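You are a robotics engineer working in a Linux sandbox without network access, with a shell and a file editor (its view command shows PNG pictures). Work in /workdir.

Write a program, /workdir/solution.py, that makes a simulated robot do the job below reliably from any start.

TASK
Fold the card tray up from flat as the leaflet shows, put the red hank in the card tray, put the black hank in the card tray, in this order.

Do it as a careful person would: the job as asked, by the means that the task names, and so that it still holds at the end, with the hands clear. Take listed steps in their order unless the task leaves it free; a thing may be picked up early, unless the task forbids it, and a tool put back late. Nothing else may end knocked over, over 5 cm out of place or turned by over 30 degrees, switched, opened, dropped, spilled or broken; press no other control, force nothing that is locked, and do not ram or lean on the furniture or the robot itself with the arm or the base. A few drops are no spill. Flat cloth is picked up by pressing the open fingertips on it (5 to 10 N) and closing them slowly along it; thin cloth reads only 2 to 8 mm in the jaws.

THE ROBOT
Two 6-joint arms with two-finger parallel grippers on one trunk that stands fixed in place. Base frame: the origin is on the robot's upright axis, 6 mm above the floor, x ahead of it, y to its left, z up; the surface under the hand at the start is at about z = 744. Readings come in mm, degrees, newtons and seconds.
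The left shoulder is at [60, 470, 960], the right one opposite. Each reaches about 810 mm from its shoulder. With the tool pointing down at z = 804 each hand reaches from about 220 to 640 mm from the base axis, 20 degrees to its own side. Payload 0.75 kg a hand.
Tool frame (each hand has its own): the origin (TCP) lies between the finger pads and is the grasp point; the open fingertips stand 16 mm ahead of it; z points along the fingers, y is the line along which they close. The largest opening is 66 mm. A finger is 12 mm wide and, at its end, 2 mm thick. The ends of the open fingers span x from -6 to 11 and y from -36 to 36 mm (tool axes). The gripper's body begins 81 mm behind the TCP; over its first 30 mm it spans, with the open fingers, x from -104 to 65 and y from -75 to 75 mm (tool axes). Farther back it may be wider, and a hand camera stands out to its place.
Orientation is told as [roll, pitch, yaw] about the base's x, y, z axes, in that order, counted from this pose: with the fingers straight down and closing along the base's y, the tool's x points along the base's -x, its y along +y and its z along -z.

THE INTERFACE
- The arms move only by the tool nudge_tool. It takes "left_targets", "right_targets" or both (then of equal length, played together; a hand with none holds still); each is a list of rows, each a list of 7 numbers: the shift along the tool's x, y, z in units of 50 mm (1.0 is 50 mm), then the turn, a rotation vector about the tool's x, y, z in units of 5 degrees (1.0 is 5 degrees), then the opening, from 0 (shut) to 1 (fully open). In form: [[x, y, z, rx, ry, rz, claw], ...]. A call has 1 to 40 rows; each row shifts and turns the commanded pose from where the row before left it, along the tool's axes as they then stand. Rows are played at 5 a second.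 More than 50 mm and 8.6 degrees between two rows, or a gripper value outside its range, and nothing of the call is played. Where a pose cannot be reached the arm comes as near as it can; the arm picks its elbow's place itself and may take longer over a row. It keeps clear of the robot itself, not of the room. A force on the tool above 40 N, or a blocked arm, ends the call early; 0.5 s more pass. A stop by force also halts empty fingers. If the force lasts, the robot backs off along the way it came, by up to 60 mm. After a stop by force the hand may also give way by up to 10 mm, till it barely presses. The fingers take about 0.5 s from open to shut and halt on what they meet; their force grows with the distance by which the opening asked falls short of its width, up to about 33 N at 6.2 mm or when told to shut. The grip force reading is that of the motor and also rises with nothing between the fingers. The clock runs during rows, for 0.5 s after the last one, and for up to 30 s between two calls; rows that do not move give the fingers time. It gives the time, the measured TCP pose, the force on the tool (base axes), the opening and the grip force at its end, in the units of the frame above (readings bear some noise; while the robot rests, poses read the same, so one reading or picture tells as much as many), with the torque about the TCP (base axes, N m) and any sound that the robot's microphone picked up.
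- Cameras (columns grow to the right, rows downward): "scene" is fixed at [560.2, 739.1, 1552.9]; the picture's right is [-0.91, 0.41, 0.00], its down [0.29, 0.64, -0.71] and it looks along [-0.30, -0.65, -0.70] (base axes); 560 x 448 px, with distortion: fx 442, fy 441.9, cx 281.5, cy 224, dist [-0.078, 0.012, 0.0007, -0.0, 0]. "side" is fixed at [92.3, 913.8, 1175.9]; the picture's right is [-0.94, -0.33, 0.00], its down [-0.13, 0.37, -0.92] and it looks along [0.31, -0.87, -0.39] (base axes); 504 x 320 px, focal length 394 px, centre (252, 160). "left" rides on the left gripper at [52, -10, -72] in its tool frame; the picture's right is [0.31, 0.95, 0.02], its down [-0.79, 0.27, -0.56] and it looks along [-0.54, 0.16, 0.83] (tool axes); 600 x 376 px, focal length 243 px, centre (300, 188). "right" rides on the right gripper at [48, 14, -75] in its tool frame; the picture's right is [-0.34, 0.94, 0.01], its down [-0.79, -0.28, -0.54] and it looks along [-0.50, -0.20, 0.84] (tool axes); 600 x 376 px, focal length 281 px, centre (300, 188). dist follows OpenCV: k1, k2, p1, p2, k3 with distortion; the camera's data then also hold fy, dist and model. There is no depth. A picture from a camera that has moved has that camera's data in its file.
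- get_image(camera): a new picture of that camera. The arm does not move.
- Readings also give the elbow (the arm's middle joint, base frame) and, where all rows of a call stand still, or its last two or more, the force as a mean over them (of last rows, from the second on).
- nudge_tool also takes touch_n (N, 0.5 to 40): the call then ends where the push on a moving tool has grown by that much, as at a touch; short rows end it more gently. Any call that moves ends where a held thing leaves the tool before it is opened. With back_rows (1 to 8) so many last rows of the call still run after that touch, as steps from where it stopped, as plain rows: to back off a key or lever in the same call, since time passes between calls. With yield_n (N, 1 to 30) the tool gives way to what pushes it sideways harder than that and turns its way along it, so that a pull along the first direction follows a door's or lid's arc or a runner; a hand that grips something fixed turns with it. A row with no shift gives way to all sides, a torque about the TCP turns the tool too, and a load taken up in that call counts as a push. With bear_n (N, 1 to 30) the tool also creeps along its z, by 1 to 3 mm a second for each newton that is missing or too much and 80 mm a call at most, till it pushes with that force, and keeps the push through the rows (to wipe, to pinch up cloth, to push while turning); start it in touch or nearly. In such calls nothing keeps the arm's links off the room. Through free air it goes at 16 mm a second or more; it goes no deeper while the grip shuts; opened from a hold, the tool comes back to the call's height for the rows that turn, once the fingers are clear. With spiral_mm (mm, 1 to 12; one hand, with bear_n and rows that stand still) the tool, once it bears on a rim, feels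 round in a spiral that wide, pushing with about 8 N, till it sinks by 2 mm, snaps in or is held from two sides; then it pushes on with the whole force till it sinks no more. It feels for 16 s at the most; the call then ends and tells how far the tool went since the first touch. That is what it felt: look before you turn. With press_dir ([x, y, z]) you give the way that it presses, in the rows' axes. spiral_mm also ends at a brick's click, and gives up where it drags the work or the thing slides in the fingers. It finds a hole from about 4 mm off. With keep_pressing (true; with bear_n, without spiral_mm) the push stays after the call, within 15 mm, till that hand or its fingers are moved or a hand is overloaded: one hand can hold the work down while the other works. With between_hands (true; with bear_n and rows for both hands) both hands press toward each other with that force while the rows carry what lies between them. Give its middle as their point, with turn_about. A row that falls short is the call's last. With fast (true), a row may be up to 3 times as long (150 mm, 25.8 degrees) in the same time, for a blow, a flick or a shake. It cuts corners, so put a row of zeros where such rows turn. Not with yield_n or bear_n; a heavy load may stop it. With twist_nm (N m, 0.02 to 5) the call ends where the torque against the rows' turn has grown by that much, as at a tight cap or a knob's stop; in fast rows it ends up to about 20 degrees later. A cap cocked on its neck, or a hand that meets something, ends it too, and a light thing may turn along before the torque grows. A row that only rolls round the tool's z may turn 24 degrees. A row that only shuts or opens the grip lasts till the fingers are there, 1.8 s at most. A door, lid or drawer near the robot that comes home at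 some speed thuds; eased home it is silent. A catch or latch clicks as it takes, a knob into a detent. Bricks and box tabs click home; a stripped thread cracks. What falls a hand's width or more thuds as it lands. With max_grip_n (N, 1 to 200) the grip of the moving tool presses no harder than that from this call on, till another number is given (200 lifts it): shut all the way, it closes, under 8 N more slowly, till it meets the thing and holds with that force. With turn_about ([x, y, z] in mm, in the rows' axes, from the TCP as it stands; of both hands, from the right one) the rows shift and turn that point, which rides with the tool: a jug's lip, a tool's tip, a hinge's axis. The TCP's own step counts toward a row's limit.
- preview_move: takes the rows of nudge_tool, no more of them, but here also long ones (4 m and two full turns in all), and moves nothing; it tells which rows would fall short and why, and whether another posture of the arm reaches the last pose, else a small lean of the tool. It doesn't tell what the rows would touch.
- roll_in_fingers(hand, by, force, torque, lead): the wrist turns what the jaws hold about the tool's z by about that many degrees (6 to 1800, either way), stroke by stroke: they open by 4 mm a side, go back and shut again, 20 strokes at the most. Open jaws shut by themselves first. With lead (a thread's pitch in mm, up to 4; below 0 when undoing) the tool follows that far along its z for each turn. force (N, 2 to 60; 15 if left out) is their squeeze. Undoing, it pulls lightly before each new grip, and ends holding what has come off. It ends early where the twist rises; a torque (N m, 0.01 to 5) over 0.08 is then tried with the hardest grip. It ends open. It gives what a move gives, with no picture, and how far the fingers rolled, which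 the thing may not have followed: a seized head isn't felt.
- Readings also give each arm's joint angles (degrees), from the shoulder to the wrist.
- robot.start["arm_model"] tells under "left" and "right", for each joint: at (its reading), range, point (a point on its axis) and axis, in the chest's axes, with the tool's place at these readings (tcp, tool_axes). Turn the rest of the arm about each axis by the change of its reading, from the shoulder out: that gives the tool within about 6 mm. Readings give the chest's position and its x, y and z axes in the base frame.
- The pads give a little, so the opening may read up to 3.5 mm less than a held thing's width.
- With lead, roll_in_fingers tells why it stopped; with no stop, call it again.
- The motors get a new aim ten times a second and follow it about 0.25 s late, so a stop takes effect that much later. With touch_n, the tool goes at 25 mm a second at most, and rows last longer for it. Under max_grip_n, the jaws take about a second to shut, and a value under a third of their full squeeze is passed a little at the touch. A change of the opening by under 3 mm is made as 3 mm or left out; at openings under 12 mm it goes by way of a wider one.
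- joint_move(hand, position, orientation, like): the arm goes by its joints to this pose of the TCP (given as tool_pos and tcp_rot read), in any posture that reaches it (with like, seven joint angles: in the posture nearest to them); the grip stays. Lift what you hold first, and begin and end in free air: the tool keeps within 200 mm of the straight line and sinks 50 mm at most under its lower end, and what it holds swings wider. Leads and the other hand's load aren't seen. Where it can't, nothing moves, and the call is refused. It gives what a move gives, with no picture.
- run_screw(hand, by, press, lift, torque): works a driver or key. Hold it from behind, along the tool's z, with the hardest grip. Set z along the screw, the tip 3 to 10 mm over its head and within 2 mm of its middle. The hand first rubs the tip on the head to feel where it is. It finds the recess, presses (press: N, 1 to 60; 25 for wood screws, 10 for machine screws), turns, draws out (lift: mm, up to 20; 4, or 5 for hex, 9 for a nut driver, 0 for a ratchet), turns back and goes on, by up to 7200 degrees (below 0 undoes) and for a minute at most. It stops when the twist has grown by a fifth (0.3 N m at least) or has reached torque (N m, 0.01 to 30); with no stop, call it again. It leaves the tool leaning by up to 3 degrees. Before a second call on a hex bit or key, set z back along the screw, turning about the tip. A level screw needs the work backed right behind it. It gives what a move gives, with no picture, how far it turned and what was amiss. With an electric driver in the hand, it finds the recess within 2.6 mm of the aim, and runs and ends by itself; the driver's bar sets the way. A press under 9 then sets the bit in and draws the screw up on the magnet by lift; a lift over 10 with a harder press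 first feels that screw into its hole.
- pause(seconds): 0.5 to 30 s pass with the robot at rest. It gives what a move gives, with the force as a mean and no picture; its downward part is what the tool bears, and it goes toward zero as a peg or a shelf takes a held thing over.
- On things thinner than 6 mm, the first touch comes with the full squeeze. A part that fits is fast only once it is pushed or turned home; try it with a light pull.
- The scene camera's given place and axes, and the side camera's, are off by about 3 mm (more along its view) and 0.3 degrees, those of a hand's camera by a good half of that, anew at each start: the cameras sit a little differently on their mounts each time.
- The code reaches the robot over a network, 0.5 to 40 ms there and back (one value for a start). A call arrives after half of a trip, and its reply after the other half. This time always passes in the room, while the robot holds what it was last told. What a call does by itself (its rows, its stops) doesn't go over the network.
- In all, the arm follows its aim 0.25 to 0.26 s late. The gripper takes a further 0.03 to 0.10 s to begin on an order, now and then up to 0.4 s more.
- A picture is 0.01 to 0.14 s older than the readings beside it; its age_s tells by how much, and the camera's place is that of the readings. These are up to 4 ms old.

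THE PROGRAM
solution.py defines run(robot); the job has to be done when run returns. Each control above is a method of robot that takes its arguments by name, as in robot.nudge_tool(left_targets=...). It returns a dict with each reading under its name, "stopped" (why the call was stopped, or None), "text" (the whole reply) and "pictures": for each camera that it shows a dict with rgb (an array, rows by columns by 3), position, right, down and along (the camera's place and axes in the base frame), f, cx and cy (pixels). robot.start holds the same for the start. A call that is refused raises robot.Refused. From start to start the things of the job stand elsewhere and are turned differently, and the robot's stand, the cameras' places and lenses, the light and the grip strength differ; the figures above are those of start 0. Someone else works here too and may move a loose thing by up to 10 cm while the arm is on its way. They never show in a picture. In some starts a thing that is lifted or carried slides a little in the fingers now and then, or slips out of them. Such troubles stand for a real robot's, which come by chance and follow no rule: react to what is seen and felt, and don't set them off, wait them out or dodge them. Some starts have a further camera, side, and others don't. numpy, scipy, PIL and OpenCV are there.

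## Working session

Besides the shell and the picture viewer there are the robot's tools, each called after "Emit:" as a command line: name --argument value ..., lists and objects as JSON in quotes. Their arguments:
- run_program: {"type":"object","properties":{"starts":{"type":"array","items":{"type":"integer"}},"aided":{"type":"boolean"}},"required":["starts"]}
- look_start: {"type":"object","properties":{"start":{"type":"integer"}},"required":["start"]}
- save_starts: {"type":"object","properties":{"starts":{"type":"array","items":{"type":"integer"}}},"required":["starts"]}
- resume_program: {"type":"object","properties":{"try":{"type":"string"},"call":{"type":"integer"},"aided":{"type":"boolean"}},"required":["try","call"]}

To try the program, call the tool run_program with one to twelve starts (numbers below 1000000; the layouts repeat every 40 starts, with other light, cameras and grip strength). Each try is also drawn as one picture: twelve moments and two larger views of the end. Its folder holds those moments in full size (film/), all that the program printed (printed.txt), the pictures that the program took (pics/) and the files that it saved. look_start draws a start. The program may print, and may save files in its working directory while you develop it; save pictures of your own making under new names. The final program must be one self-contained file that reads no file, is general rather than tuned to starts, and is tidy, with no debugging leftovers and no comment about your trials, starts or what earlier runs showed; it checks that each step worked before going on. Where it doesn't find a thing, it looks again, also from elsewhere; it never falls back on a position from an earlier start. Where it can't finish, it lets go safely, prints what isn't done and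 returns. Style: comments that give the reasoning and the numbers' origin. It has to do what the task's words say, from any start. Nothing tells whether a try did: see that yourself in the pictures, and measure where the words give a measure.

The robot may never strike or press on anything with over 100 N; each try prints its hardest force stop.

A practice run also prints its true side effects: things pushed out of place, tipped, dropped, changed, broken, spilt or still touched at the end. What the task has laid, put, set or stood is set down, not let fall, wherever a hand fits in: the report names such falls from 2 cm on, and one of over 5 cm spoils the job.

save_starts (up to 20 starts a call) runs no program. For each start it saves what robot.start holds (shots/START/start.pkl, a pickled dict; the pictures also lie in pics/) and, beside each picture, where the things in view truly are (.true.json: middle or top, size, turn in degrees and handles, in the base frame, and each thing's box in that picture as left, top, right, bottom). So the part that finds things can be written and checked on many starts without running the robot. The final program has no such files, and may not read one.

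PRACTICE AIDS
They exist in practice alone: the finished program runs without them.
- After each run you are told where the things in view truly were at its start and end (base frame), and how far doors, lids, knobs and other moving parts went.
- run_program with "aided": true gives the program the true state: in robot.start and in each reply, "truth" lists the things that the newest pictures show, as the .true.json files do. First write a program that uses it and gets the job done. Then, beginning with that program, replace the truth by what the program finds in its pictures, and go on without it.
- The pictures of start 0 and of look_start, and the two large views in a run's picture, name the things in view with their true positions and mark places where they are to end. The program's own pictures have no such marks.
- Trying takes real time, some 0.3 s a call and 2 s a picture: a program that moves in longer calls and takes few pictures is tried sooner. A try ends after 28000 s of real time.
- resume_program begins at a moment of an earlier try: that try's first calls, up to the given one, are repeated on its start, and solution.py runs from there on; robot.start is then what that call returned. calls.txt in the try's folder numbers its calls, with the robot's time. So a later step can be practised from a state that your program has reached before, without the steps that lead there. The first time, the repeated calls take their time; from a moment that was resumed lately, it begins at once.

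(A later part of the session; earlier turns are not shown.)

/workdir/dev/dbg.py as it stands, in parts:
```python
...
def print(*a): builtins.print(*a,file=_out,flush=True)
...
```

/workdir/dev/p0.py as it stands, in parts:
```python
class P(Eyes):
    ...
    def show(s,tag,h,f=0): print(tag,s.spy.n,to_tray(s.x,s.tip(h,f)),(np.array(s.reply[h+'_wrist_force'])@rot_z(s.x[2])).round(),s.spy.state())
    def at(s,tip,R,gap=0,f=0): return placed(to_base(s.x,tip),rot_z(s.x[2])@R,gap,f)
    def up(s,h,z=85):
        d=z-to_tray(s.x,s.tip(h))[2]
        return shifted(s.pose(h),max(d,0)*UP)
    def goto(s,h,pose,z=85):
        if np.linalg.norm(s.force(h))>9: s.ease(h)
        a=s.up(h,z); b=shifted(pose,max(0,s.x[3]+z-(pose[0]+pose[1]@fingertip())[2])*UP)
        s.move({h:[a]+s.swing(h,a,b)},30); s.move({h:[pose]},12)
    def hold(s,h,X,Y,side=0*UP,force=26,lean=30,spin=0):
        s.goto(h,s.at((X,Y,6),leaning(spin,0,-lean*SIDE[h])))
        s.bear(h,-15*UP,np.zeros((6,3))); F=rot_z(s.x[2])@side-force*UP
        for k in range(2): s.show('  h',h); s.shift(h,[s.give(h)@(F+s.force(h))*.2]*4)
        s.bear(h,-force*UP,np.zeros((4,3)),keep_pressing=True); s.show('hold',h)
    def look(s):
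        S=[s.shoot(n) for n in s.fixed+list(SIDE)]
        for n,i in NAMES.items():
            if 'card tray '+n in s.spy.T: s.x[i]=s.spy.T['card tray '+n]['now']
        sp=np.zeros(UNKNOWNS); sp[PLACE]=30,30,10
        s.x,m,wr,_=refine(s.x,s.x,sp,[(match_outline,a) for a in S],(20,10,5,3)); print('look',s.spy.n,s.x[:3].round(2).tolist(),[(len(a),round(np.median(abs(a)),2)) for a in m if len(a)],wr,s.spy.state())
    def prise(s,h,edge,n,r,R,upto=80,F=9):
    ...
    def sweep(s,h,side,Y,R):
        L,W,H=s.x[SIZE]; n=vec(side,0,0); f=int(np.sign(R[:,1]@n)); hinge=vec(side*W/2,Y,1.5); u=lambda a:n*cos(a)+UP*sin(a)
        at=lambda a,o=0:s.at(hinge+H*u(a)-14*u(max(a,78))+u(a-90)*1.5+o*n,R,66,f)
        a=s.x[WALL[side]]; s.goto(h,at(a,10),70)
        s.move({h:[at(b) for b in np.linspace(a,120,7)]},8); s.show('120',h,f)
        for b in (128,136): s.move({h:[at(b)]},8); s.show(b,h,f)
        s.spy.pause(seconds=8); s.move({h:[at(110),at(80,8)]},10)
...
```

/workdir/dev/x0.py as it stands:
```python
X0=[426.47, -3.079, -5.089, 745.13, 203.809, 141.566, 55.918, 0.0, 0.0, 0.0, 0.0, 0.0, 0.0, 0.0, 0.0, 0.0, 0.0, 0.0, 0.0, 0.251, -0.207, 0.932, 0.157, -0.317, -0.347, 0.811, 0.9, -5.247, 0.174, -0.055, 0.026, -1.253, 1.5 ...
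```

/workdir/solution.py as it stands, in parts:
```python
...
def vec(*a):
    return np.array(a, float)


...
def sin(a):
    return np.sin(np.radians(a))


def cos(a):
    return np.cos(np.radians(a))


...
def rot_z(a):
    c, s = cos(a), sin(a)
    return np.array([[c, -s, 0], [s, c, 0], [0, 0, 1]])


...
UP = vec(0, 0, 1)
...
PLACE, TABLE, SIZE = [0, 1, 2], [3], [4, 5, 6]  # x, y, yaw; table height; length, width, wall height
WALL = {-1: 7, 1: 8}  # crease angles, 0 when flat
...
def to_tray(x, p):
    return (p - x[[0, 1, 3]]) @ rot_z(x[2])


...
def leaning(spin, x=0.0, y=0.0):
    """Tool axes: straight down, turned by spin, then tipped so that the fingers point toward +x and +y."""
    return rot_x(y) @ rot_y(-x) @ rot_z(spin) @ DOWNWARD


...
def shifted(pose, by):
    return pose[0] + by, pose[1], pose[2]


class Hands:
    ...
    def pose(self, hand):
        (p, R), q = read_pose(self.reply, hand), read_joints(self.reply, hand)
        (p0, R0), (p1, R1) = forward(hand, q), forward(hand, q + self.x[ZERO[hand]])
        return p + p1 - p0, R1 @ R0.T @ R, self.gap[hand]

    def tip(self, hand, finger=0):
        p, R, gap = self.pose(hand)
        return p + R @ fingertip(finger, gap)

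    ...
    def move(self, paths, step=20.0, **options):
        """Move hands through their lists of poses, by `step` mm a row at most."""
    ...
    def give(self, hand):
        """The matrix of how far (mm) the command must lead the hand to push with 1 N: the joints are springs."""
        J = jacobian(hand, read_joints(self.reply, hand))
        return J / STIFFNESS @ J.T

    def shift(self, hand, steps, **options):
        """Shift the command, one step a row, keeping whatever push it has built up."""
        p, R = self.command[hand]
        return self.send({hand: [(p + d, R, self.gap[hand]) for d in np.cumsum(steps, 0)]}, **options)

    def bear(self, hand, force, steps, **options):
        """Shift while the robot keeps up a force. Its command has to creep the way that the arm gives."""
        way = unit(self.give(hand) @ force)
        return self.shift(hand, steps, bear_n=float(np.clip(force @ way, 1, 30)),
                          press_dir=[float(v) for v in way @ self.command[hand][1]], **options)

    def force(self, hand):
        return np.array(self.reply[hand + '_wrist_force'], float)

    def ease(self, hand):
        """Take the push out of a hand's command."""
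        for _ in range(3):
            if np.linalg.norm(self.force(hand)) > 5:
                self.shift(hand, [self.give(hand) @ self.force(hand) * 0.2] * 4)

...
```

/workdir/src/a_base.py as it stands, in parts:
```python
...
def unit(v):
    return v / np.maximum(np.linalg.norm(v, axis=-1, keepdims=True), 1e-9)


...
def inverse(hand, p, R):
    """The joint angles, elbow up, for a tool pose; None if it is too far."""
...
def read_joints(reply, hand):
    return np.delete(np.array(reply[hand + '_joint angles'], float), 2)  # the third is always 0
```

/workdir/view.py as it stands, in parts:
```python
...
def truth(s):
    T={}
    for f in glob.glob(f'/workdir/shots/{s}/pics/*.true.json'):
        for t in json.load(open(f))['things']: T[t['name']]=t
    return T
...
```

```bash
cd /workdir && cat dev/dbg.py dev/off.py dev/p0.py dev/x3.py dev/x4.py o.sh view.py
```

```text
import builtins,pickle,time
np.set_printoptions(precision=1,suppress=True,linewidth=200)
_out=open('out.txt','w')
def print(*a): builtins.print(*a,file=_out,flush=True)
SH={'front wall':'F','back wall':'B','left front ear':'lf','left back ear':'lb','right front ear':'rf','right back ear':'rb','left outer wall':'Lo','left wall top':'Lt','left inner wall':'Li','right outer wall':'Ro','right wall top':'Rt','right inner wall':'Ri'}
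class Spy:
    """wraps the robot: logs pictures, readings and truth"""
    def __init__(s,robot):
        s.robot=robot; s.start=robot.start; s.T={}; s.log=[]; s.n=0; s.take(s.start)
        for c,p in s.start.get('pictures',{}).items(): s.log.append(dict(cam=c,pic=p,r=s.r,T=dict(s.T),n=0))
    def take(s,r):
        for t in r.get('truth',[]): s.T[t['name']]=t
        if 'left_tool_pos' in r: s.r={k:v for k,v in r.items() if k not in('pictures','truth','text','arm_model')}
    def __getattr__(s,name):
        def f(**kw):
            r=getattr(s.robot,name)(**kw); s.n+=1; s.take(r)
            if name=='get_image': s.log.append(dict(cam=kw['camera'],pic=r['pictures'][kw['camera']],r=s.r,T=dict(s.T),n=s.n))
            else:
                ex=[l for l in r['text'].split('\n') if not l.startswith(('time','left_','right_','chest','left joints','right joints','truth','stops so far')) and 'as much as was asked' not in l]
                if ex: print('   >>',s.n,[e[:170] for e in ex])
            return r
        return f
    def state(s):
        if 'card tray' not in s.T: return ''
        c=s.T['card tray']
        return ' '.join(f"{v}{s.T['card tray '+k]['now']:.0f}" for k,v in SH.items() if 'card tray '+k in s.T and abs(s.T['card tray '+k]['now'])>0.5)+f" | {c['centre'][0]:.0f},{c['centre'][1]:.0f},{c['centre'][2]:.0f} y{(c['yaw']+180)%180-90:.0f} t{c['tilt']}"
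    def dump(s,**kw):
        for d in s.log:
            if 'rgb' in d['pic']: d['pic']=dict(d['pic']); d['pic']['png']=cv2.imencode('.png',d['pic'].pop('rgb'))[1]
        pickle.dump(dict(log=s.log,**kw),open('log.pkl','wb'))
def run(robot):
    spy=Spy(robot)
    try: go(spy)
    except Exception:
        import traceback; print(traceback.format_exc())
    finally: spy.dump()
import sys,glob,pickle,time
sys.path.insert(0,'/workdir')
from view import load,truth,save,sheet
for _f in sorted(glob.glob('/workdir/src/*.py')): exec(compile(open(_f).read(),_f,'exec'))
np.set_printoptions(precision=1,suppress=True,linewidth=200)
NAMES={'front wall':7,'back wall':8,'right front ear':9,'left front ear':10,'right back ear':11,'left back ear':12,'right outer wall':13,'right wall top':14,'right inner wall':15,'left outer wall':16,'left wall top':17,'left inner wall':18}
def x_true(T):
    x=np.zeros(UNKNOWNS); c=T['card tray']; x[:4]=*c['centre'][:2],(c['yaw']+180)%180-90,c['foot_top_z'][0]; x[4:6]=c['size'][:2]
    P=lambda n:np.array(T['card tray '+n]['pivot'])
    hs=[np.linalg.norm(P(e+' wall top')-P(e+' outer wall')) for e in SIDE if f'card tray {e} wall top' in T and f'card tray {e} outer wall' in T]
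    x[6]=np.mean(hs) if hs else .27*x[4]
    for n,i in NAMES.items():
        if 'card tray '+n in T: x[i]=T['card tray '+n]['now']
    return x
def overlay(shot,rgb,x,k=1,col=(0,0,255)):
    im=cv2.resize(rgb,None,fx=k,fy=k,interpolation=cv2.INTER_CUBIC); cam=shot.camera(x)
    for c,n in folded(x).values():
        if ((c-cam[0])@cam[1][:,2]).min()>10: cv2.polylines(im,[np.round(((shot.project(cam,c+n*1.5)+.5)*k-.5)*8).astype(np.int32)],True,col,1,cv2.LINE_AA,3)
    return im
def runlog(run):
    D=pickle.load(open(glob.glob(f'/workdir/runs/{run}*/log.pkl')[0] if '_' not in str(run) else f'/workdir/runs/{run}/log.pkl','rb'))['log']
    for d in D:
        if 'png' in d['pic']: d['pic']['rgb']=cv2.imdecode(d['pic'].pop('png'),1)
    return D
class P(Eyes):
    def __init__(s,spy,x):
        Hands.__init__(s,spy); s.x=np.array(x); s.spy=spy; s.palettes={}; s.fixed=['scene','side']
        for h in SIDE:
            if s.gap[h]<2: s.gap[h]=0.
    def show(s,tag,h,f=0): print(tag,s.spy.n,to_tray(s.x,s.tip(h,f)),(np.array(s.reply[h+'_wrist_force'])@rot_z(s.x[2])).round(),s.spy.state())
    def at(s,tip,R,gap=0,f=0): return placed(to_base(s.x,tip),rot_z(s.x[2])@R,gap,f)
    def up(s,h,z=85):
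        d=z-to_tray(s.x,s.tip(h))[2]
        return shifted(s.pose(h),max(d,0)*UP)
    def goto(s,h,pose,z=85):
        if np.linalg.norm(s.force(h))>9: s.ease(h)
        a=s.up(h,z); b=shifted(pose,max(0,s.x[3]+z-(pose[0]+pose[1]@fingertip())[2])*UP)
        s.move({h:[a]+s.swing(h,a,b)},30); s.move({h:[pose]},12)
    def hold(s,h,X,Y,side=0*UP,force=26,lean=30,spin=0):
        s.goto(h,s.at((X,Y,6),leaning(spin,0,-lean*SIDE[h])))
        s.bear(h,-15*UP,np.zeros((6,3))); F=rot_z(s.x[2])@side-force*UP
        for k in range(2): s.show('  h',h); s.shift(h,[s.give(h)@(F+s.force(h))*.2]*4)
        s.bear(h,-force*UP,np.zeros((4,3)),keep_pressing=True); s.show('hold',h)
    def look(s):
        S=[s.shoot(n) for n in s.fixed+list(SIDE)]
        for n,i in NAMES.items():
            if 'card tray '+n in s.spy.T: s.x[i]=s.spy.T['card tray '+n]['now']
        sp=np.zeros(UNKNOWNS); sp[PLACE]=30,30,10
        s.x,m,wr,_=refine(s.x,s.x,sp,[(match_outline,a) for a in S],(20,10,5,3)); print('look',s.spy.n,s.x[:3].round(2).tolist(),[(len(a),round(np.median(abs(a)),2)) for a in m if len(a)],wr,s.spy.state())
    def prise(s,h,edge,n,r,R,upto=80,F=9):
        f=int(np.sign(R[:,1]@n)); T=rot_z(s.x[2]); edge=edge+UP*4.8*abs(R[2,0])
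        s.goto(h,s.at(edge+9*n+8*UP,R,66,f)); s.move({h:[s.at(edge+6*n,R,66,f)]},4)
        dn=[float(v) for v in -UP@s.command[h][1]]
        s.shift(h,[0*n]*4+[-unit(s.give(h)@T@n)*2]*13,bear_n=2,press_dir=dn); s.show('slide',h,f)
        s.bear(h,-T@n*F,np.zeros((8,3))); s.show('press',h,f)
        s.bear(h,-T@n*F,[s.give(h)@UP*(s.force(h)[2]+3)/4]*4)
        hinge=edge-r*n
        for k in range(18):
            d=to_tray(s.x,s.tip(h,f))-hinge; a=np.degrees(np.arctan2(d[2],d@n)); b=a+5
            s.show(('up',round(a),round(np.hypot(d[2],d@n),1)),h,f)
            if a>upto or np.hypot(d[2],d@n)<r-12: break
            s.bear(h,-T@(n*cos(b)+UP*sin(b))*F,[T@(UP*cos(b)-n*sin(b))*2]*5)
        s.ease(h)
        s.move({h:[shifted(s.pose(h),15*T@(n*cos(a)+UP*sin(a)))]},5); s.show('free',h,f)
    def sweep(s,h,side,Y,R):
        L,W,H=s.x[SIZE]; n=vec(side,0,0); f=int(np.sign(R[:,1]@n)); hinge=vec(side*W/2,Y,1.5); u=lambda a:n*cos(a)+UP*sin(a)
        at=lambda a,o=0:s.at(hinge+H*u(a)-14*u(max(a,78))+u(a-90)*1.5+o*n,R,66,f)
        a=s.x[WALL[side]]; s.goto(h,at(a,10),70)
        s.move({h:[at(b) for b in np.linspace(a,120,7)]},8); s.show('120',h,f)
        for b in (128,136): s.move({h:[at(b)]},8); s.show(b,h,f)
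        s.spy.pause(seconds=8); s.move({h:[at(110),at(80,8)]},10)
NAMES={'front wall':7,'back wall':8,'right front ear':9,'left front ear':10,'right back ear':11,'left back ear':12,'right outer wall':13,'right wall top':14,'right inner wall':15,'left outer wall':16,'left wall top':17,'left inner wall':18}
def go(spy):
    e=P(spy,X0); L,W,H=e.x[SIZE]; h='right'; e.x[PLACE]=385.3,9.7,3; e.look()
    e.hold('left',20,10,vec(-6,0,0),force=28)
    e.prise(h,vec(-(W/2+H),-25,0),vec(-1,0,0),H,leaning(90,12,10))
    e.look()
    if e.x[WALL[-1]]>20: e.hold('left',20,50,force=10); e.sweep(h,-1,-60,leaning(90,5,25))
    e.goto(h,e.at((60,-90,90),leaning(90,0,25),66)); e.look()
    e.hold('left',-20,5,vec(6,0,0),force=28)
    e.prise(h,vec(W/2+H,-55,0),vec(1,0,0),H,leaning(90,-10,28))
    e.look()
    if e.x[WALL[1]]>20: e.hold('left',-20,50,force=10); e.sweep(h,1,-65,leaning(90,-5,25))
    e.move({h:[e.up(h)]},8); e.goto('left',e.at((0,80,100),leaning(0,0,-30))); e.look()
    print(np.round(e.x,3).tolist()[:19])
def go(spy):
    e=P(spy,X0); L,W,H=e.x[SIZE]; h='right'; n=vec(-1,0,0)
    e.hold('left',25,20,vec(-3,3,0),force=28)
    def st(): 
        t=to_tray(e.x,e.tip(h,f)); F=np.array(e.reply[h+'_wrist_force'])@T
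        return f"[{t[0]+W/2+H:.1f} {t[1]-Y:.0f} z{t[2]-z0:.1f} w{sin(spy.T['card tray front wall']['now'])*H:.1f} F{F[0]:.0f},{F[1]:.0f},{F[2]:.0f}]"
    def bear(steps,force):
        J=jacobian(h,read_joints(e.reply,h)); u=unit(J/STIFFNESS@J.T@force); p,R=e.command[h]
        e.send({h:[(p+d,R,66) for d in np.cumsum(steps,0)]},bear_n=float(force@u),press_dir=[float(v) for v in u@R])
    for lean,sl,F in((14,0,4),(14,0,7),(7,0,5),(22,0,5),(14,15,5),(14,25,7)):
        T=rot_z(e.x[2]); R=leaning(90,lean,sl); f=int(np.sign(R[:,1]@n)); Y=-35; z0=4.8*abs(R[2,0]); edge=vec(-W/2-H,Y,z0)
        at=lambda p,force=0*UP:(*e.at(p,R,66,f),T@force)
        e.goto(h,at(edge+9*n+8*UP)[:3],25)
        e.move({h:[at(edge+6*n),at(edge+6*n-UP,-3.5*UP),at(edge+6*n,-3.5*(UP+n)),at(edge,-3.5*(UP+n))]},3); o=[st()]
        bear(np.zeros((5,3)),-T@n*F); o.append(st())
        for k in range(9):
            bear([UP*1.5]*2,-T@n*F); o.append(st()); t=to_tray(e.x,e.tip(h,f))-edge
            if t[2]>5.5 or t[0]>8: break
        if t[0]<8: bear(np.zeros((20,3)),-T@n*F); o.append('wait'+st())
        print(lean,sl,F,read_joints(e.reply,h)[3:5],' '.join(o))
        e.command[h]=(e.rest(h)[0]-T@n*F*4,e.command[h][1]); e.move({h:[at(edge+10*n+10*UP),at(edge+10*n+25*UP)]},8); e.look()
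#!/bin/bash
cat $(ls -d /workdir/runs/* | tail -1)/out.txt | sed 's/np.float64//g; s/array//g; /^look/s/\[(.*)\] \[/[/'
import sys,pickle,cv2,numpy as np
def load(s): return pickle.load(open(f'/workdir/shots/{s}/start.pkl','rb'))
def save(name,rgb,scale=1):
    if scale!=1: rgb=cv2.resize(rgb,None,fx=scale,fy=scale,interpolation=cv2.INTER_CUBIC)
    cv2.imwrite('/workdir/tmp/'+name,rgb[...,::-1])
import json,glob
def truth(s):
    T={}
    for f in glob.glob(f'/workdir/shots/{s}/pics/*.true.json'):
        for t in json.load(open(f))['things']: T[t['name']]=t
    return T
def pic(path):
    d=json.load(open(path.replace('.png','.json')))
    d={k:(np.array(v) if isinstance(v,list) else v) for k,v in d.items()}
    d['rgb']=cv2.imread(path)[...,::-1].copy(); return d
def sheet(paths,name='s.png',cols=3,w=600,h=376,label=True):
    ims=[]
    for p in paths:
        im=cv2.imread(p)[...,::-1].copy() if isinstance(p,str) else p
        k=min(w/im.shape[1],h/im.shape[0]); im=cv2.resize(im,None,fx=k,fy=k,interpolation=cv2.INTER_CUBIC if k>1 else cv2.INTER_AREA)
        c=np.zeros((h,w,3),np.uint8); c[:im.shape[0],:im.shape[1]]=im[:h,:w]
        if isinstance(p,str) and label: cv2.putText(c,p.split('/')[-1][:-4],(4,16),0,0.55,(255,255,0),1,cv2.LINE_AA)
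        ims.append(c)
    while len(ims)%cols: ims.append(np.zeros((h,w,3),np.uint8))
    save(name,np.vstack([np.hstack(ims[i:i+cols]) for i in range(0,len(ims),cols)]))
if __name__=='__main__':
    a=sys.argv[1:]
    sheet(a[3:],cols=int(a[0]),w=int(a[1]),h=int(a[2]))
def proj(c,P):
    d=np.asarray(P,float)-c['position']; z=d@c['along']; x=d@c['right']/z; y=d@c['down']/z
    if 'dist' in c:
        k1,k2,p1,p2,k3=c['dist']; r=x*x+y*y; k=1+r*(k1+r*(k2+r*k3)); x,y=x*k+2*p1*x*y+p2*(r+2*x*x),y*k+p1*(r+2*y*y)+2*p2*x*y
    return np.stack([c['cx']+c['f']*x,c['cy']+c.get('fy',c['f'])*y],-1)
```

View /workdir/start0/pics/000_scene.png

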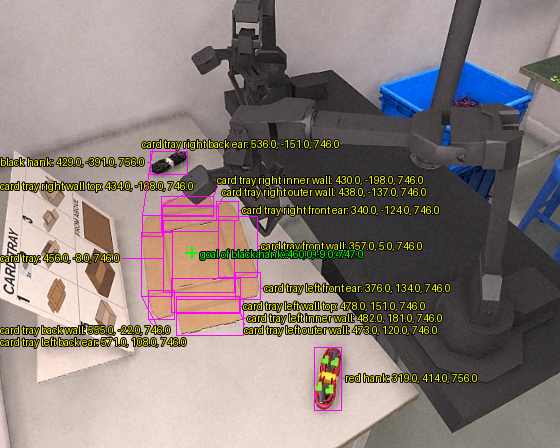

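```bash
cd /workdir && ls runs runs/024_start0 && cat runs/024_start0/out.txt | cut -c1-200 && python -c "
from view import *
T=truth(0)
for k,v in T.items(): print(k,{a:b for a,b in v.items() if a not in ('name','box')})
"
```

```text
runs:
003_start0
004_start0
005_start0
006_start0
007_start0
008_start0
009_start0
010_start0
011_start0
012_start0
013_start0
014_start0
015_start0
016_start0
018_start0
018_start47
018_start7
019_start0
020_start0
021_start0
022_start0
023_start0
024_start0

runs/024_start0:
calls.txt
film
film.png
log.pkl
out.txt
pics
printed.txt
solution.py
look 4 [385.21, 9.67, 2.97] [(157, np.float64(0.14)), (192, np.float64(0.23)), (69, np.float64(0.16)), (57, np.float64(0.62))] [5, 0, 0, 0] Rt38 Ri5 | 386,8,746 y3 t0
  h 7 [23.4  6.8  2.3] [-1.  4. 17.] Rt38 Ri5 | 386,8,746 y3 t0
  h 8 [23.5  6.6  2.5] [ 1.  9. 32.] Rt38 Ri5 | 386,8,746 y3 t0
hold 10 [23.4  6.7  2.6] [ 4. -0. 28.] Rt38 Ri5 | 386,8,746 y3 t0
slide 14 [-125.9  -26.4    0.5] [-9. -5.  3.] Rt38 Ri5 | 386,8,746 y3 t0
press 15 [-125.9  -26.4    0.6] [-11.  -5.   4.] Rt38 Ri5 | 386,8,746 y3 t0
('up', 3, np.float64(55.2)) 16 [-126.   -26.3    3.3] [-13.  -7.  -1.] F3 Rt38 Ri5 | 386,8,746 y3 t0
('up', 5, np.float64(55.2)) 17 [-125.8  -26.3    5.7] [-11.  -3.  -2.] F6 Rt38 Ri5 | 386,8,746 y3 t0
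('up', 9, np.float64(55.2)) 18 [-125.3  -26.     9.6] [-9.  1. -5.] F10 Rt38 Ri5 | 386,8,746 y3 t0
('up', 19, np.float64(55.3)) 19 [-123.   -25.9   19.1] [-10.  -0.  -6.] F20 Rt38 Ri5 | 386,8,746 y3 t0
('up', 33, np.float64(55.0)) 20 [-116.8  -26.    31. ] [-12.  -1.  -2.] F34 Rt38 Ri5 | 386,8,746 y3 t0
('up', 53, np.float64(55.3)) 21 [-103.8  -25.8   45.1] [-12.  -5.   4.] F54 Rt38 Ri5 | 386,8,746 y3 t0
('up', 97, np.float64(56.2)) 22 [-63.5 -37.3  56.5] [-2. -2. -1.] F32 Rt38 Ri5 | 386,8,746 y3 t0
free 23 [-62.3 -37.6  75.7] [ 0. -0. -2.] F32 Rt38 Ri5 | 386,8,746 y3 t0
look 27 [385.14, 9.34, 3.06] [(158, np.float64(0.21)), (133, np.float64(0.22)), (30, np.float64(0.44)), (55, np.float64(0.27))] [0, 0, 0, 0] F32 Rt38 Ri5 | 386,8,746 y3 t0
  h 31 [18.9 52.6  2.2] [ 0.  2. 16.] F32 Rt38 Ri5 | 387,8,746 y3 t0
  h 32 [18.8 53.3  2.6] [-1. -2.  6.] F32 Rt38 Ri5 | 387,8,746 y3 t0
hold 34 [18.9 53.1  2.3] [-0.  0. 12.] F32 Rt38 Ri5 | 387,8,746 y3 t0
120 37 [-63.  -53.7  39.4] [-8. -4.  3.] F103 Rt38 Ri5 | 387,8,746 y3 t0
128 38 [-51.1 -53.9  35.8] [-7.  0.  3.] F121 rf-3 Rt38 Ri5 | 387,8,746 y3 t0
136 39 [-38.  -62.9  32.2] [-6.  0.  3.] F134 lf-1 rf-5 Rt38 Ri5 | 390,8,746 y4 t0
look 47 [388.95, 9.39, 4.92] [(157, np.float64(0.21)), (118, np.float64(0.26)), (21, np.float64(0.64)), (81, np.float64(0.22))] [0, 0, 0, 0] F79 lf-1 rf-1 Rt37 Ri5 | 390,7,746 y5 t0
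  h 51 [-22.4   7.9   2.1] [-0.  3. 15.] F79 lf-1 rf-1 Rt37 Ri5 | 390,8,746 y5 t0
  h 52 [-22.    8.1   1.8] [-8. -1. 23.] F79 lf-1 rf-1 Rt37 Ri5 | 390,8,746 y5 t0
hold 54 [-21.9   7.8   1.7] [-7.  3. 31.] F79 lf-1 rf-1 Rt37 Ri5 | 390,8,746 y5 t0
slide 58 [134.5 -54.9   1.5] [10.  1.  4.] F79 lf-1 rf-1 Rt37 Ri5 | 390,8,746 y5 t0
press 59 [132.7 -54.4   1.8] [ 8. -2.  5.] F79 lf-1 rf-1 Rt37 Ri5 | 390,8,746 y5 t0
('up', 6, np.float64(48.7)) 60 [119.2 -37.    7.5] [-3. -4.  0.] F79 B1 lf-1 rf-1 Rt37 Ri5 | 390,8,746 y5 t0
('up', 11, np.float64(17.0)) 61 [87.4 -9.9  5.5] [ 8.  5. -2.] F79 lf-1 rf-1 Rt37 Ri5 | 390,8,746 y5 t0
free 65 [121.4 -19.3  18.5] [-7. -5.  2.] F79 lf-1 rf-1 Rt37 Ri5 | 390,8,746 y5 t0
look 69 [388.78, 9.38, 4.67] [(139, np.float64(0.16)), (124, np.float64(0.22)), (21, np.float64(0.68)), (63, np.float64(0.29))] [0, 2, 1, 5] F79 lf-1 rf-1 Rt37 Ri5 | 390,8,746 y5 t0
look 78 [388.79, 9.32, 4.87] [(138, np.float64(0.15)), (133, np.float64(0.27)), (56, np.float64(0.22)), (68, np.float64(0.48))] [1, 0, 5, 0] F79 lf-1 rf-1 Rt37 Ri5 | 390,8,746 y5 t0
[388.794, 9.323, 4.869, 745.13, 203.809, 141.566, 55.918, 79.1, 0.0, -1.4, -0.7, 0.0, 0.0, 0.0, 37.3, 5.3, -0.0, 0.1, -0.0]
card tray {'centre': [456.0, -8.0, 746.0], 'size': [203.0, 144.0, 3.0], 'yaw': -98.0, 'tilt': 0, 'foot_top_z': [744.0, 747.0]}
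red hank {'centre': [319.0, 414.0, 756.0], 'size': [126.0, 45.0, 23.0], 'yaw': -129.0, 'tilt': 0, 'foot_top_z': [744.0, 767.0]}
card tray inside {'top': [460.0, -9.0, 747.0], 'size': [159.0, 117.0], 'yaw': -98.0}
black hank {'centre': [429.0, -391.0, 756.0], 'size': [126.0, 45.0, 23.0], 'yaw': -161.0, 'tilt': 0, 'foot_top_z': [744.0, 767.0]}
card tray left front ear {'centre': [376.0, 134.0, 746.0], 'handles': [[383.0, 161.0, 746.0]], 'moves': 'turns', 'axis': [0.99, -0.14, 0.0], 'pivot': [370.0, 103.0, 746.0], 'now': 0.0, 'shut_open': [90.0, 0.0]}
card tray left inner wall {'centre': [482.0, 181.0, 746.0], 'handles': [[484.0, 201.0, 746.0]], 'moves': 'turns', 'axis': [0.99, -0.14, 0.0], 'pivot': [478.0, 154.0, 746.0], 'now': 0.0, 'shut_open': [90.0, 0.0]}
card tray left wall top {'centre': [478.0, 151.0, 746.0], 'moves': 'turns', 'axis': [0.99, -0.14, 0.0], 'pivot': [477.0, 148.0, 746.0], 'now': 0.0, 'shut_open': [90.0, 0.0]}
card tray left outer wall {'centre': [473.0, 120.0, 746.0], 'moves': 'turns', 'axis': [0.99, -0.14, 0.0], 'pivot': [470.0, 92.0, 746.0], 'now': 0.0, 'shut_open': [90.0, 0.0]}
card tray front wall {'centre': [357.0, 5.0, 746.0], 'moves': 'turns', 'axis': [0.14, 0.99, 0.0], 'pivot': [385.0, 1.0, 746.0], 'now': 0.0, 'shut_open': [90.0, 0.0]}
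card tray right front ear {'centre': [340.0, -124.0, 746.0], 'handles': [[340.0, -152.0, 746.0]], 'moves': 'turns', 'axis': [-0.99, 0.14, 0.0], 'pivot': [343.0, -92.0, 746.0], 'now': 0.0, 'shut_open': [90.0, 0.0]}
card tray left back ear {'centre': [571.0, 108.0, 746.0], 'handles': [[571.0, 135.0, 746.0]], 'moves': 'turns', 'axis': [0.99, -0.14, 0.0], 'pivot': [569.0, 75.0, 746.0], 'now': 0.0, 'shut_open': [90.0, 0.0]}
card tray right outer wall {'centre': [438.0, -137.0, 746.0], 'moves': 'turns', 'axis': [-0.99, 0.14, 0.0], 'pivot': [442.0, -109.0, 746.0], 'now': 0.0, 'shut_open': [90.0, 0.0]}
card tray right wall top {'centre': [434.0, -168.0, 746.0], 'moves': 'turns', 'axis': [-0.99, 0.14, 0.0], 'pivot': [434.0, -164.0, 746.0], 'now': 0.0, 'shut_open': [90.0, 0.0]}
card tray right inner wall {'centre': [430.0, -198.0, 746.0], 'handles': [[427.0, -217.0, 746.0]], 'moves': 'turns', 'axis': [-0.99, 0.14, 0.0], 'pivot': [434.0, -171.0, 746.0], 'now': 0.0, 'shut_open': [90.0, 0.0]}
card tray back wall {'centre': [555.0, -22.0, 746.0], 'moves': 'turns', 'axis': [-0.14, -0.99, 0.0], 'pivot': [527.0, -18.0, 746.0], 'now': 0.0, 'shut_open': [90.0, 0.0]}
card tray right back ear {'centre': [536.0, -151.0, 746.0], 'handles': [[528.0, -178.0, 746.0]], 'moves': 'turns', 'axis': [-0.99, 0.14, 0.0], 'pivot': [542.0, -119.0, 746.0], 'now': 0.0, 'shut_open': [90.0, 0.0]}
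```

View /workdir/runs/024_start0/film.png

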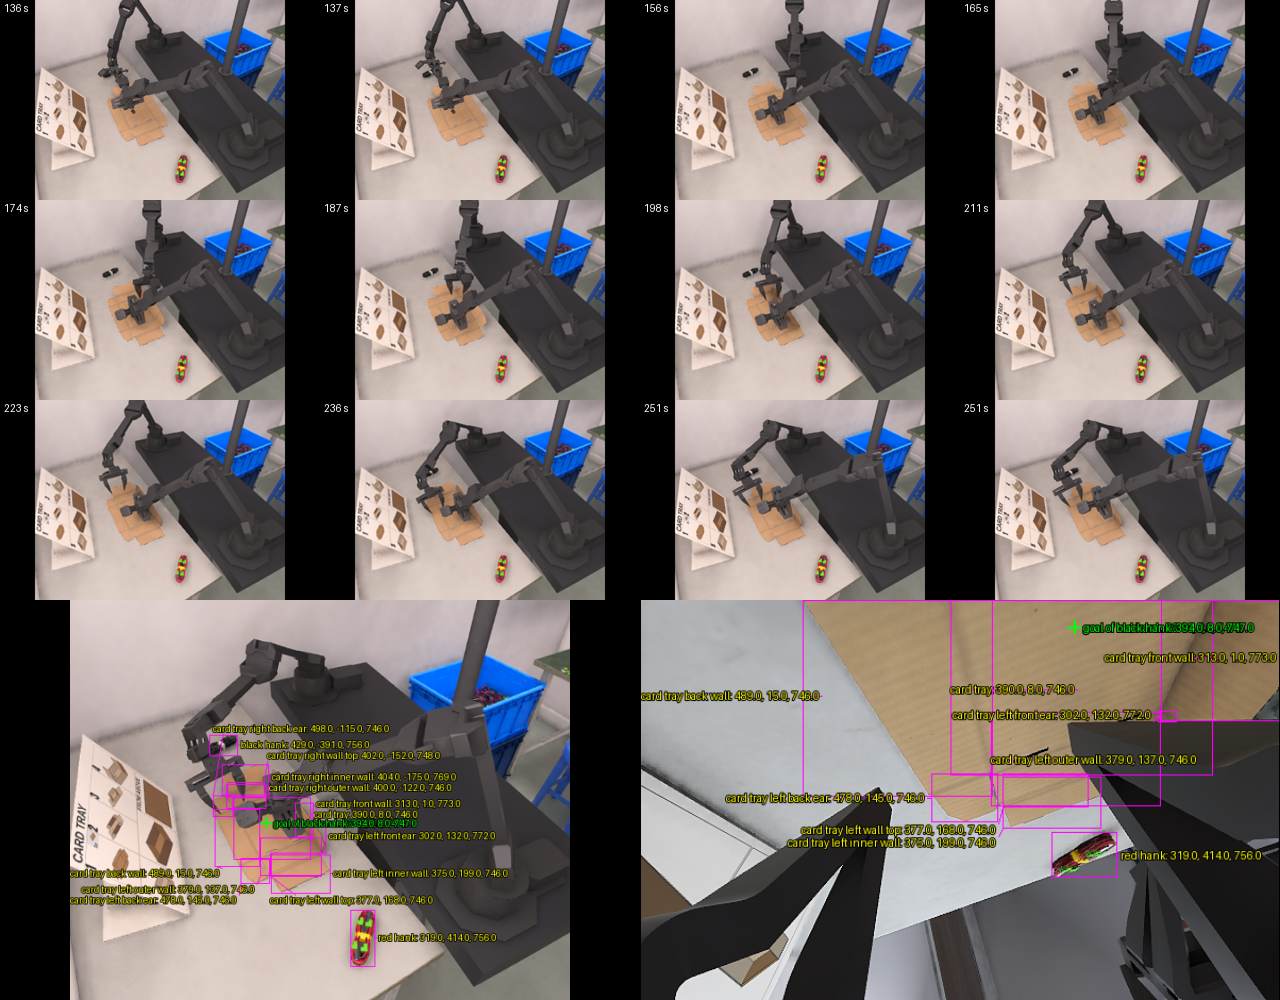

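```bash
cd /workdir && python - <<'E'
s=open('dev/p0.py').read()
a=s.index("    def prise"); b=s.index("    def sweep")
s=s[:a]+'''    def prise(s,h,edge,n,r,R,upto=45,F=9):
        f=int(np.sign(R[:,1]@n)); T=rot_z(s.x[2]); edge=edge+UP*4.8*abs(R[2,0])
        s.goto(h,s.at(edge+14*n+8*UP,R,66,f)); s.move({h:[s.at(edge+4*n,R,66,f)]},4); s.show('down',h,f)
        dn=[float(v) for v in -UP@s.command[h][1]]
        for k in range(6):
            s.shift(h,[0*n]*(3 if k==0 else 0)+[-s.give(h)@T@n*.5]*6,bear_n=2,press_dir=dn); s.show('slide',h,f)
            d=(to_tray(s.x,s.tip(h,f))-edge)@n; push=s.force(h)@T@n
            if push>F+(0 if d<1 else 5): break
        s.bear(h,-T@n*F,[s.give(h)@UP*(s.force(h)[2]+3)/4]*4)
        hinge=edge-r*n
        for k in range(18):
            d=to_tray(s.x,s.tip(h,f))-hinge; a=np.degrees(np.arctan2(d[2],d@n)); b=a+5
            s.show(('up',round(a),round(np.hypot(d[2],d@n),1)),h,f)
            if a>upto or np.hypot(d[2],d@n)<r-6: break
            s.bear(h,-T@(n*cos(b)+UP*sin(b))*F,[T@(UP*cos(b)-n*sin(b))*2]*4)
        s.ease(h)
        s.move({h:[shifted(s.pose(h),15*T@(n*cos(a)+UP*sin(a))+5*UP)]},5); s.show('free',h,f)
'''+s[b:]
open('dev/p0.py','w').write(s)
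E
cat > dev/x5.py <<'E'
def go(spy):
    e=P(spy,X0); L,W,H=e.x[SIZE]; h='right'; e.x[PLACE]=388.79,9.32,4.87; e.x[7]=79; e.x[14]=37; e.x[15]=5
    e.hold('left',-20,5,vec(6,0,0),force=28)
    e.prise(h,vec(W/2+H,-55,0),vec(1,0,0),H,leaning(90,-10,28))
    e.look()
    if e.x[WALL[1]]>20: e.hold('left',-20,50,vec(3,0,0),force=20); e.sweep(h,1,-65,leaning(90,-5,25))
    e.move({h:[e.up(h)]},8); e.goto('left',e.at((0,80,100),leaning(0,0,-30))); e.look()
    print(np.round(e.x,3).tolist()[:19])
E
cat > mk.sh <<'E'
#!/bin/bash
cd /workdir; cat src/*.py dev/dbg.py dev/x0.py dev/p0.py dev/$1.py > solution.py
E
bash mk.sh x5
```

```text
(no output)
```

Emit:
resume_program --try "024_start0" --call 160 --aided true

```text
start 0: the program ran to its end; ended at 286 s after 28 calls; force stops 0; side effects: none; picture: runs/025_start0/film.png
truly, at the start (base frame, mm): card tray middle [456.0, -8.0, 746.0], turned -98.0 degrees; red hank middle [319.0, 414.0, 756.0], turned -129.0 degrees; card tray inside top [460.0, -9.0, 747.0], turned -98.0 degrees; black hank middle [429.0, -391.0, 756.0], turned -161.0 degrees; card tray left front ear middle [376.0, 134.0, 746.0], turned to 0.0 degrees (shut 90.0, open 0.0); card tray left inner wall middle [482.0, 181.0, 746.0], turned to 0.0 degrees (shut 90.0, open 0.0); card tray left wall top middle [478.0, 151.0, 746.0], turned to 0.0 degrees (shut 90.0, open 0.0); card tray left outer wall middle [473.0, 120.0, 746.0], turned to 0.0 degrees (shut 90.0, open 0.0); card tray front wall middle [357.0, 5.0, 746.0], turned to 0.0 degrees (shut 90.0, open 0.0); card tray right front ear middle [340.0, -124.0, 746.0], turned to 0.0 degrees (shut 90.0, open 0.0); card tray left back ear middle [571.0, 108.0, 746.0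], turned to 0.0 degrees (shut 90.0, open 0.0); card tray right outer wall middle [438.0, -137.0, 746.0], turned to 0.0 degrees (shut 90.0, open 0.0); card tray right wall top middle [434.0, -168.0, 746.0], turned to 0.0 degrees (shut 90.0, open 0.0); card tray right inner wall middle [430.0, -198.0, 746.0], turned to 0.0 degrees (shut 90.0, open 0.0); card tray back wall middle [555.0, -22.0, 746.0], turned to 0.0 degrees (shut 90.0, open 0.0); card tray right back ear middle [536.0, -151.0, 746.0], turned to 0.0 degrees (shut 90.0, open 0.0)
truly, at the end (base frame, mm): card tray middle [390.0, 8.0, 746.0], turned -85.0 degrees; red hank middle [319.0, 414.0, 756.0], turned -129.0 degrees; card tray inside top [394.0, 8.0, 747.0], turned -85.0 degrees; black hank middle [429.0, -391.0, 756.0], turned -161.0 degrees; card tray back wall middle [490.0, 16.0, 746.0], turned to 0.1 degrees (shut 90.0, open 0.0); card tray left outer wall middle [380.0, 137.0, 746.0], turned to 0.0 degrees (shut 90.0, open 0.0); card tray left front ear middle [302.0, 132.0, 772.0], turned to -0.7 degrees (shut 90.0, open 0.0); card tray left wall top middle [377.0, 168.0, 746.0], turned to 0.1 degrees (shut 90.0, open 0.0); card tray front wall middle [313.0, 2.0, 773.0], turned to 79.1 degrees (shut 90.0, open 0.0); card tray left back ear middle [478.0, 146.0, 746.0], turned to 0.0 degrees (shut 90.0, open 0.0); card tray left inner wall middle [375.0, 199.0, 746.0], turned to -0.0 degrees (shut 90.0, open 0.0); card tray right back ear middle [498.0, -115.0, 746.0], turned to 0.0 degrees (shut 90.0, open 0.0); card tray right outer wall middle [400.0, -122.0, 746.0], turned to 0.0 degrees (shut 90.0, open 0.0); card tray right wall top middle [403.0, -152.0, 748.0], turned to 37.3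 degrees (shut 90.0, open 0.0); card tray right front ear middle [323.0, -129.0, 772.0], turned to -1.4 degrees (shut 90.0, open 0.0); card tray right inner wall middle [404.0, -175.0, 769.0], turned to 5.3 degrees (shut 90.0, open 0.0)
truly, parts that move: card tray left front ear turns from 90 (shut) to 0 (open) degrees: 0 at the start, -0.8 to 0 on the way, -0.7 at the end; card tray left inner wall turns from 90 (shut) to 0 (open) degrees: 0 at the start, 0 to 0 on the way, -0 at the end; card tray left wall top turns from 90 (shut) to 0 (open) degrees: 0 at the start, 0 to 0.2 on the way, 0.1 at the end; card tray left outer wall turns from 90 (shut) to 0 (open) degrees: 0 at the start, 0 to 0 on the way, 0 at the end; card tray front wall turns from 90 (shut) to 0 (open) degrees: 0 at the start, 0 to 134.5 on the way, 79.1 at the end; card tray right front ear turns from 90 (shut) to 0 (open) degrees: 0 at the start, -4.7 to 0 on the way, -1.4 at the end; card tray left back ear turns from 90 (shut) to 0 (open) degrees: 0 at the start, 0 to 0 on the way, 0 at the end; card tray right outer wall turns from 90 (shut) to 0 (open) degrees: 0 at the start, 0 to 0 on the way, 0 at the end
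```

```bash
cd /workdir && bash o.sh
```

```text
  h 3 [-18.9   4.6   2.2] [-1.  3. 16.] F79 lf-1 rf-1 Rt37 Ri5 | 390,8,746 y5 t0
  h 4 [-18.8   5.    2.2] [-9. -1. 20.] F79 lf-1 rf-1 Rt37 Ri5 | 390,8,746 y5 t0
hold 6 [-18.7   4.8   2.1] [-6.  1. 32.] F79 lf-1 rf-1 Rt37 Ri5 | 390,8,746 y5 t0
down 9 [133.  -56.    1.7] [ 9.  5. -0.] F79 lf-1 rf-1 Rt37 Ri5 | 390,8,746 y5 t0
slide 10 [132.8 -55.7   1.6] [ 6. -1.  5.] F79 lf-1 rf-1 Rt37 Ri5 | 390,8,746 y5 t0
slide 11 [131.7 -55.3   1.7] [10. -1.  4.] F79 lf-1 rf-1 Rt37 Ri5 | 390,8,746 y5 t0
slide 12 [128.4 -52.4   1.5] [10. -3.  5.] F79 lf-1 rf-1 Rt37 Ri5 | 390,8,746 y5 t0
slide 13 [128.1 -52.4   1.7] [11. -6.  6.] F79 lf-1 rf-1 Rt37 Ri5 | 390,8,746 y5 t0
slide 14 [128.1 -52.3   1.5] [14. -6.  5.] F79 lf-1 rf-1 Rt37 Ri5 | 390,8,746 y5 t0
('up', 26, (20.5)) 15 [89.2 -7.3 11.2] [-3. -1.  1.] F79 lf-1 rf-1 Rt37 Ri5 | 390,8,746 y5 t0
free 16 [82.6  9.3 14.5] [-6. -5.  1.] F79 lf-1 rf-1 Rt37 Ri5 | 390,8,746 y5 t0
look 20 [388.76, 9.04, 4.78] [0, 2, 0, 0] F79 lf-1 rf-1 Rt37 Ri5 | 390,8,746 y5 t0
look 28 [388.9, 9.07, 4.93] [1, 0, 2, 0] F79 lf-1 rf-1 Rt37 Ri5 | 390,8,746 y5 t0
[388.897, 9.069, 4.931, 745.13, 203.809, 141.566, 55.918, 79.1, 0.1, -1.4, -0.7, 0.0, 0.0, 0.0, 37.3, 5.3, 0.0, 0.1, -0.0]
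```

```bash
cd /workdir && cat > dev/x6.py <<'E'
def go(spy):
    e=P(spy,X0); L,W,H=e.x[SIZE]; h='right'; e.x[PLACE]=388.79,9.32,4.87; e.x[7]=79; e.x[14]=37; e.x[15]=5; n=vec(1,0,0)
    e.hold('left',-20,25,vec(6,0,0),force=28)
    def st(): 
        t=to_tray(e.x,e.tip(h,f)); F=e.force(h)@T
        return f"[{t[0]-W/2-H:.1f} {t[1]-Y:.1f} z{t[2]-z0:.1f} w{sin(spy.T['card tray back wall']['now'])*H:.1f} F{F[0]:.0f},{F[1]:.0f},{F[2]:.0f}]"
    for lean,sl,F,by in((10,28,10,0),(10,28,10,.5),(22,24,10,.3),(22,12,10,.3),(32,20,10,.3)):
        T=rot_z(e.x[2]); R=leaning(90,-lean,sl); f=int(np.sign(R[:,1]@n)); Y=-75; z0=4.8*abs(R[2,0]); edge=vec(W/2+H,Y,z0)
        if inverse(h,*e.at(edge+20*n,R,66,f)[:2]) is None: print('far',lean,sl); continue
        e.goto(h,e.at(edge+14*n+8*UP,R,66,f),85 if by==0 else 25); e.move({h:[e.at(edge+4*n,R,66,f)]},4); o=[]
        dn=[float(v) for v in -UP@e.command[h][1]]
        for k in range(7):
            e.shift(h,[0*n]*(3 if k==0 else 0)+[-e.give(h)@T@vec(1,by,0)*.5]*6,bear_n=2,press_dir=dn)
            d=(to_tray(e.x,e.tip(h,f))-edge)@n; push=e.force(h)@T@n
            if push>F+(0 if d<2 else 5): break
        o.append(st())
        for k in range(14):
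            e.shift(h,[unit(e.give(h)@UP)*1]*2); t=to_tray(e.x,e.tip(h,f))-edge
            if t[2]>-.3: o.append(st())
            if t[2]>6.5 or t[0]<-8: break
        print(lean,sl,F,by,read_joints(e.reply,h),(T.T@e.give(h)@T).round(1).tolist(),'\n',' '.join(o))
        e.ease(h); e.move({h:[e.at(edge+10*n+12*UP,R,66,f),e.at(edge+10*n+25*UP,R,66,f)]},8); e.look()
E
bash mk.sh x6
```

```text
(no output)
```

Emit:
resume_program --try "024_start0" --call 160 --aided true

```text
start 0: the program ran to its end; ended at 313 s after 53 calls; force stops 0; side effects: lead tray is still touched; picture: runs/026_start0/film.png
truly, at the start (base frame, mm): card tray middle [456.0, -8.0, 746.0], turned -98.0 degrees; red hank middle [319.0, 414.0, 756.0], turned -129.0 degrees; card tray inside top [460.0, -9.0, 747.0], turned -98.0 degrees; black hank middle [429.0, -391.0, 756.0], turned -161.0 degrees; card tray left front ear middle [376.0, 134.0, 746.0], turned to 0.0 degrees (shut 90.0, open 0.0); card tray left inner wall middle [482.0, 181.0, 746.0], turned to 0.0 degrees (shut 90.0, open 0.0); card tray left wall top middle [478.0, 151.0, 746.0], turned to 0.0 degrees (shut 90.0, open 0.0); card tray left outer wall middle [473.0, 120.0, 746.0], turned to 0.0 degrees (shut 90.0, open 0.0); card tray front wall middle [357.0, 5.0, 746.0], turned to 0.0 degrees (shut 90.0, open 0.0); card tray right front ear middle [340.0, -124.0, 746.0], turned to 0.0 degrees (shut 90.0, open 0.0); card tray left back ear middle [571.0, 108.0, 746.0], turned to 0.0 degrees (shut 90.0, open 0.0); card tray right outer wall middle [438.0, -137.0, 746.0], turned to 0.0 degrees (shut 90.0, open 0.0); card tray right wall top middle [434.0, -168.0, 746.0], turned to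 0.0 degrees (shut 90.0, open 0.0); card tray right inner wall middle [430.0, -198.0, 746.0], turned to 0.0 degrees (shut 90.0, open 0.0); card tray back wall middle [555.0, -22.0, 746.0], turned to 0.0 degrees (shut 90.0, open 0.0); card tray right back ear middle [536.0, -151.0, 746.0], turned to 0.0 degrees (shut 90.0, open 0.0)
truly, at the end (base frame, mm): card tray middle [390.0, 7.0, 746.0], turned -86.0 degrees; red hank middle [319.0, 414.0, 756.0], turned -129.0 degrees; black hank middle [429.0, -391.0, 756.0], turned -161.0 degrees; card tray right back ear middle [499.0, -115.0, 746.0], turned to 0.0 degrees (shut 90.0, open 0.0); card tray front wall middle [313.0, 1.0, 773.0], turned to 79.1 degrees (shut 90.0, open 0.0); card tray back wall middle [490.0, 15.0, 746.0], turned to -0.0 degrees (shut 90.0, open 0.0); card tray left outer wall middle [381.0, 136.0, 746.0], turned to 0.0 degrees (shut 90.0, open 0.0); card tray left front ear middle [303.0, 131.0, 772.0], turned to -0.7 degrees (shut 90.0, open 0.0); card tray right outer wall middle [400.0, -122.0, 746.0], turned to 0.0 degrees (shut 90.0, open 0.0); card tray left wall top middle [378.0, 167.0, 746.0], turned to 0.1 degrees (shut 90.0, open 0.0); card tray right wall top middle [403.0, -153.0, 748.0], turned to 37.3 degrees (shut 90.0, open 0.0); card tray right inner wall middle [404.0, -175.0, 769.0], turned to 5.3 degrees (shut 90.0, open 0.0); card tray left back ear middle [479.0, 145.0, 746.0], turned to 0.0 degrees (shut 90.0, open 0.0); card tray left inner wall middle [376.0, 198.0, 746.0], turned to -0.0 degrees (shut 90.0, open 0.0); card tray right front ear middle [323.0, -129.0, 772.0], turned to -1.4 degrees (shut 90.0, open 0.0); leaflet middle [734.0, -10.0, 877.0], turned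 -93.0 degrees
truly, parts that move: card tray left front ear turns from 90 (shut) to 0 (open) degrees: 0 at the start, -0.7 to 0 on the way, -0.7 at the end; card tray left inner wall turns from 90 (shut) to 0 (open) degrees: 0 at the start, 0 to 0 on the way, -0 at the end; card tray left wall top turns from 90 (shut) to 0 (open) degrees: 0 at the start, 0 to 0.1 on the way, 0.1 at the end; card tray left outer wall turns from 90 (shut) to 0 (open) degrees: 0 at the start, 0 to 0 on the way, 0 at the end; card tray front wall turns from 90 (shut) to 0 (open) degrees: 0 at the start, 0 to 79.1 on the way, 79.1 at the end; card tray right front ear turns from 90 (shut) to 0 (open) degrees: 0 at the start, -1.4 to 0 on the way, -1.4 at the end; card tray left back ear turns from 90 (shut) to 0 (open) degrees: 0 at the start, 0 to 0 on the way, 0 at the end; card tray right outer wall turns from 90 (shut) to 0 (open) degrees: 0 at the start, 0 to 0 on the way, 0 at the end
```

```bash
cd /workdir && bash o.sh
```

```text
  h 3 [-18.1  23.7   2.5] [ 1.  2. 15.] F79 lf-1 rf-1 Rt37 Ri5 | 390,8,746 y5 t0
  h 4 [-17.8  24.2   2.2] [-7. -3. 21.] F79 lf-1 rf-1 Rt37 Ri5 | 390,8,746 y5 t0
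hold 6 [-17.6  23.8   2.1] [-8.  6. 32.] F79 lf-1 rf-1 Rt37 Ri5 | 390,8,746 y5 t0
10 28 10 0 [ 37.2  58.2  55.2  35.6  63.4 -76.5] [[4.6, -3.8, 0.6], [-3.8, 5.1, 0.7], [0.6, 0.7, 1.9]] 
 [1.8 4.7 z-0.6 w-0.0 F11,-2,4] [1.6 5.0 z-0.2 w0.6 F5,-3,-2] [1.5 5.1 z0.8 w1.5 F4,-4,-1] [1.7 5.2 z1.7 w2.3 F5,-5,-0] [1.5 5.2 z3.0 w3.6 F2,-6,-1] [1.5 5.8 z4.6 w4.7 F2,-6,-1] [1.6 6.5 z5.4 w5.3 F3,-5,-1] [-27.8 41.1 z7.2 w0.5 F-2,-3,0]
look 26 [390.04, 9.17, 5.03] [0, 3, 3, 0] F79 lf-1 rf-1 Rt37 Ri5 | 390,7,746 y5 t0
10 28 10 0.5 [ 32.   57.3  57.1  35.4  63.3 -79.2] [[3.9, -3.6, 0.6], [-3.6, 5.7, 0.6], [0.6, 0.6, 1.8]] 
 [0.2 -3.9 z-0.5 w0.5 F12,3,5] [0.1 -5.0 z-0.2 w0.8 F9,2,-2] [0.2 -4.8 z0.4 w1.5 F7,1,-2] [0.2 -5.1 z2.1 w3.1 F6,-1,-1] [0.2 -5.0 z2.3 w3.3 F6,-0,-1] [-0.1 -5.1 z4.0 w5.0 F4,-1,-2] [-0.1 -5.2 z4.1 w5.2 F6,-2,-3] [0.0 -5.2 z5.2 w6.1 F4,-1,-2] [-0.1 -5.2 z6.8 w7.9 F2,-4,-3]
look 53 [390.33, 8.83, 4.91] [3, 3, 3, 0] F79 lf-1 rf-1 Rt37 Ri5 | 390,7,746 y4 t0
far 22 24
far 22 12
far 32 20
```

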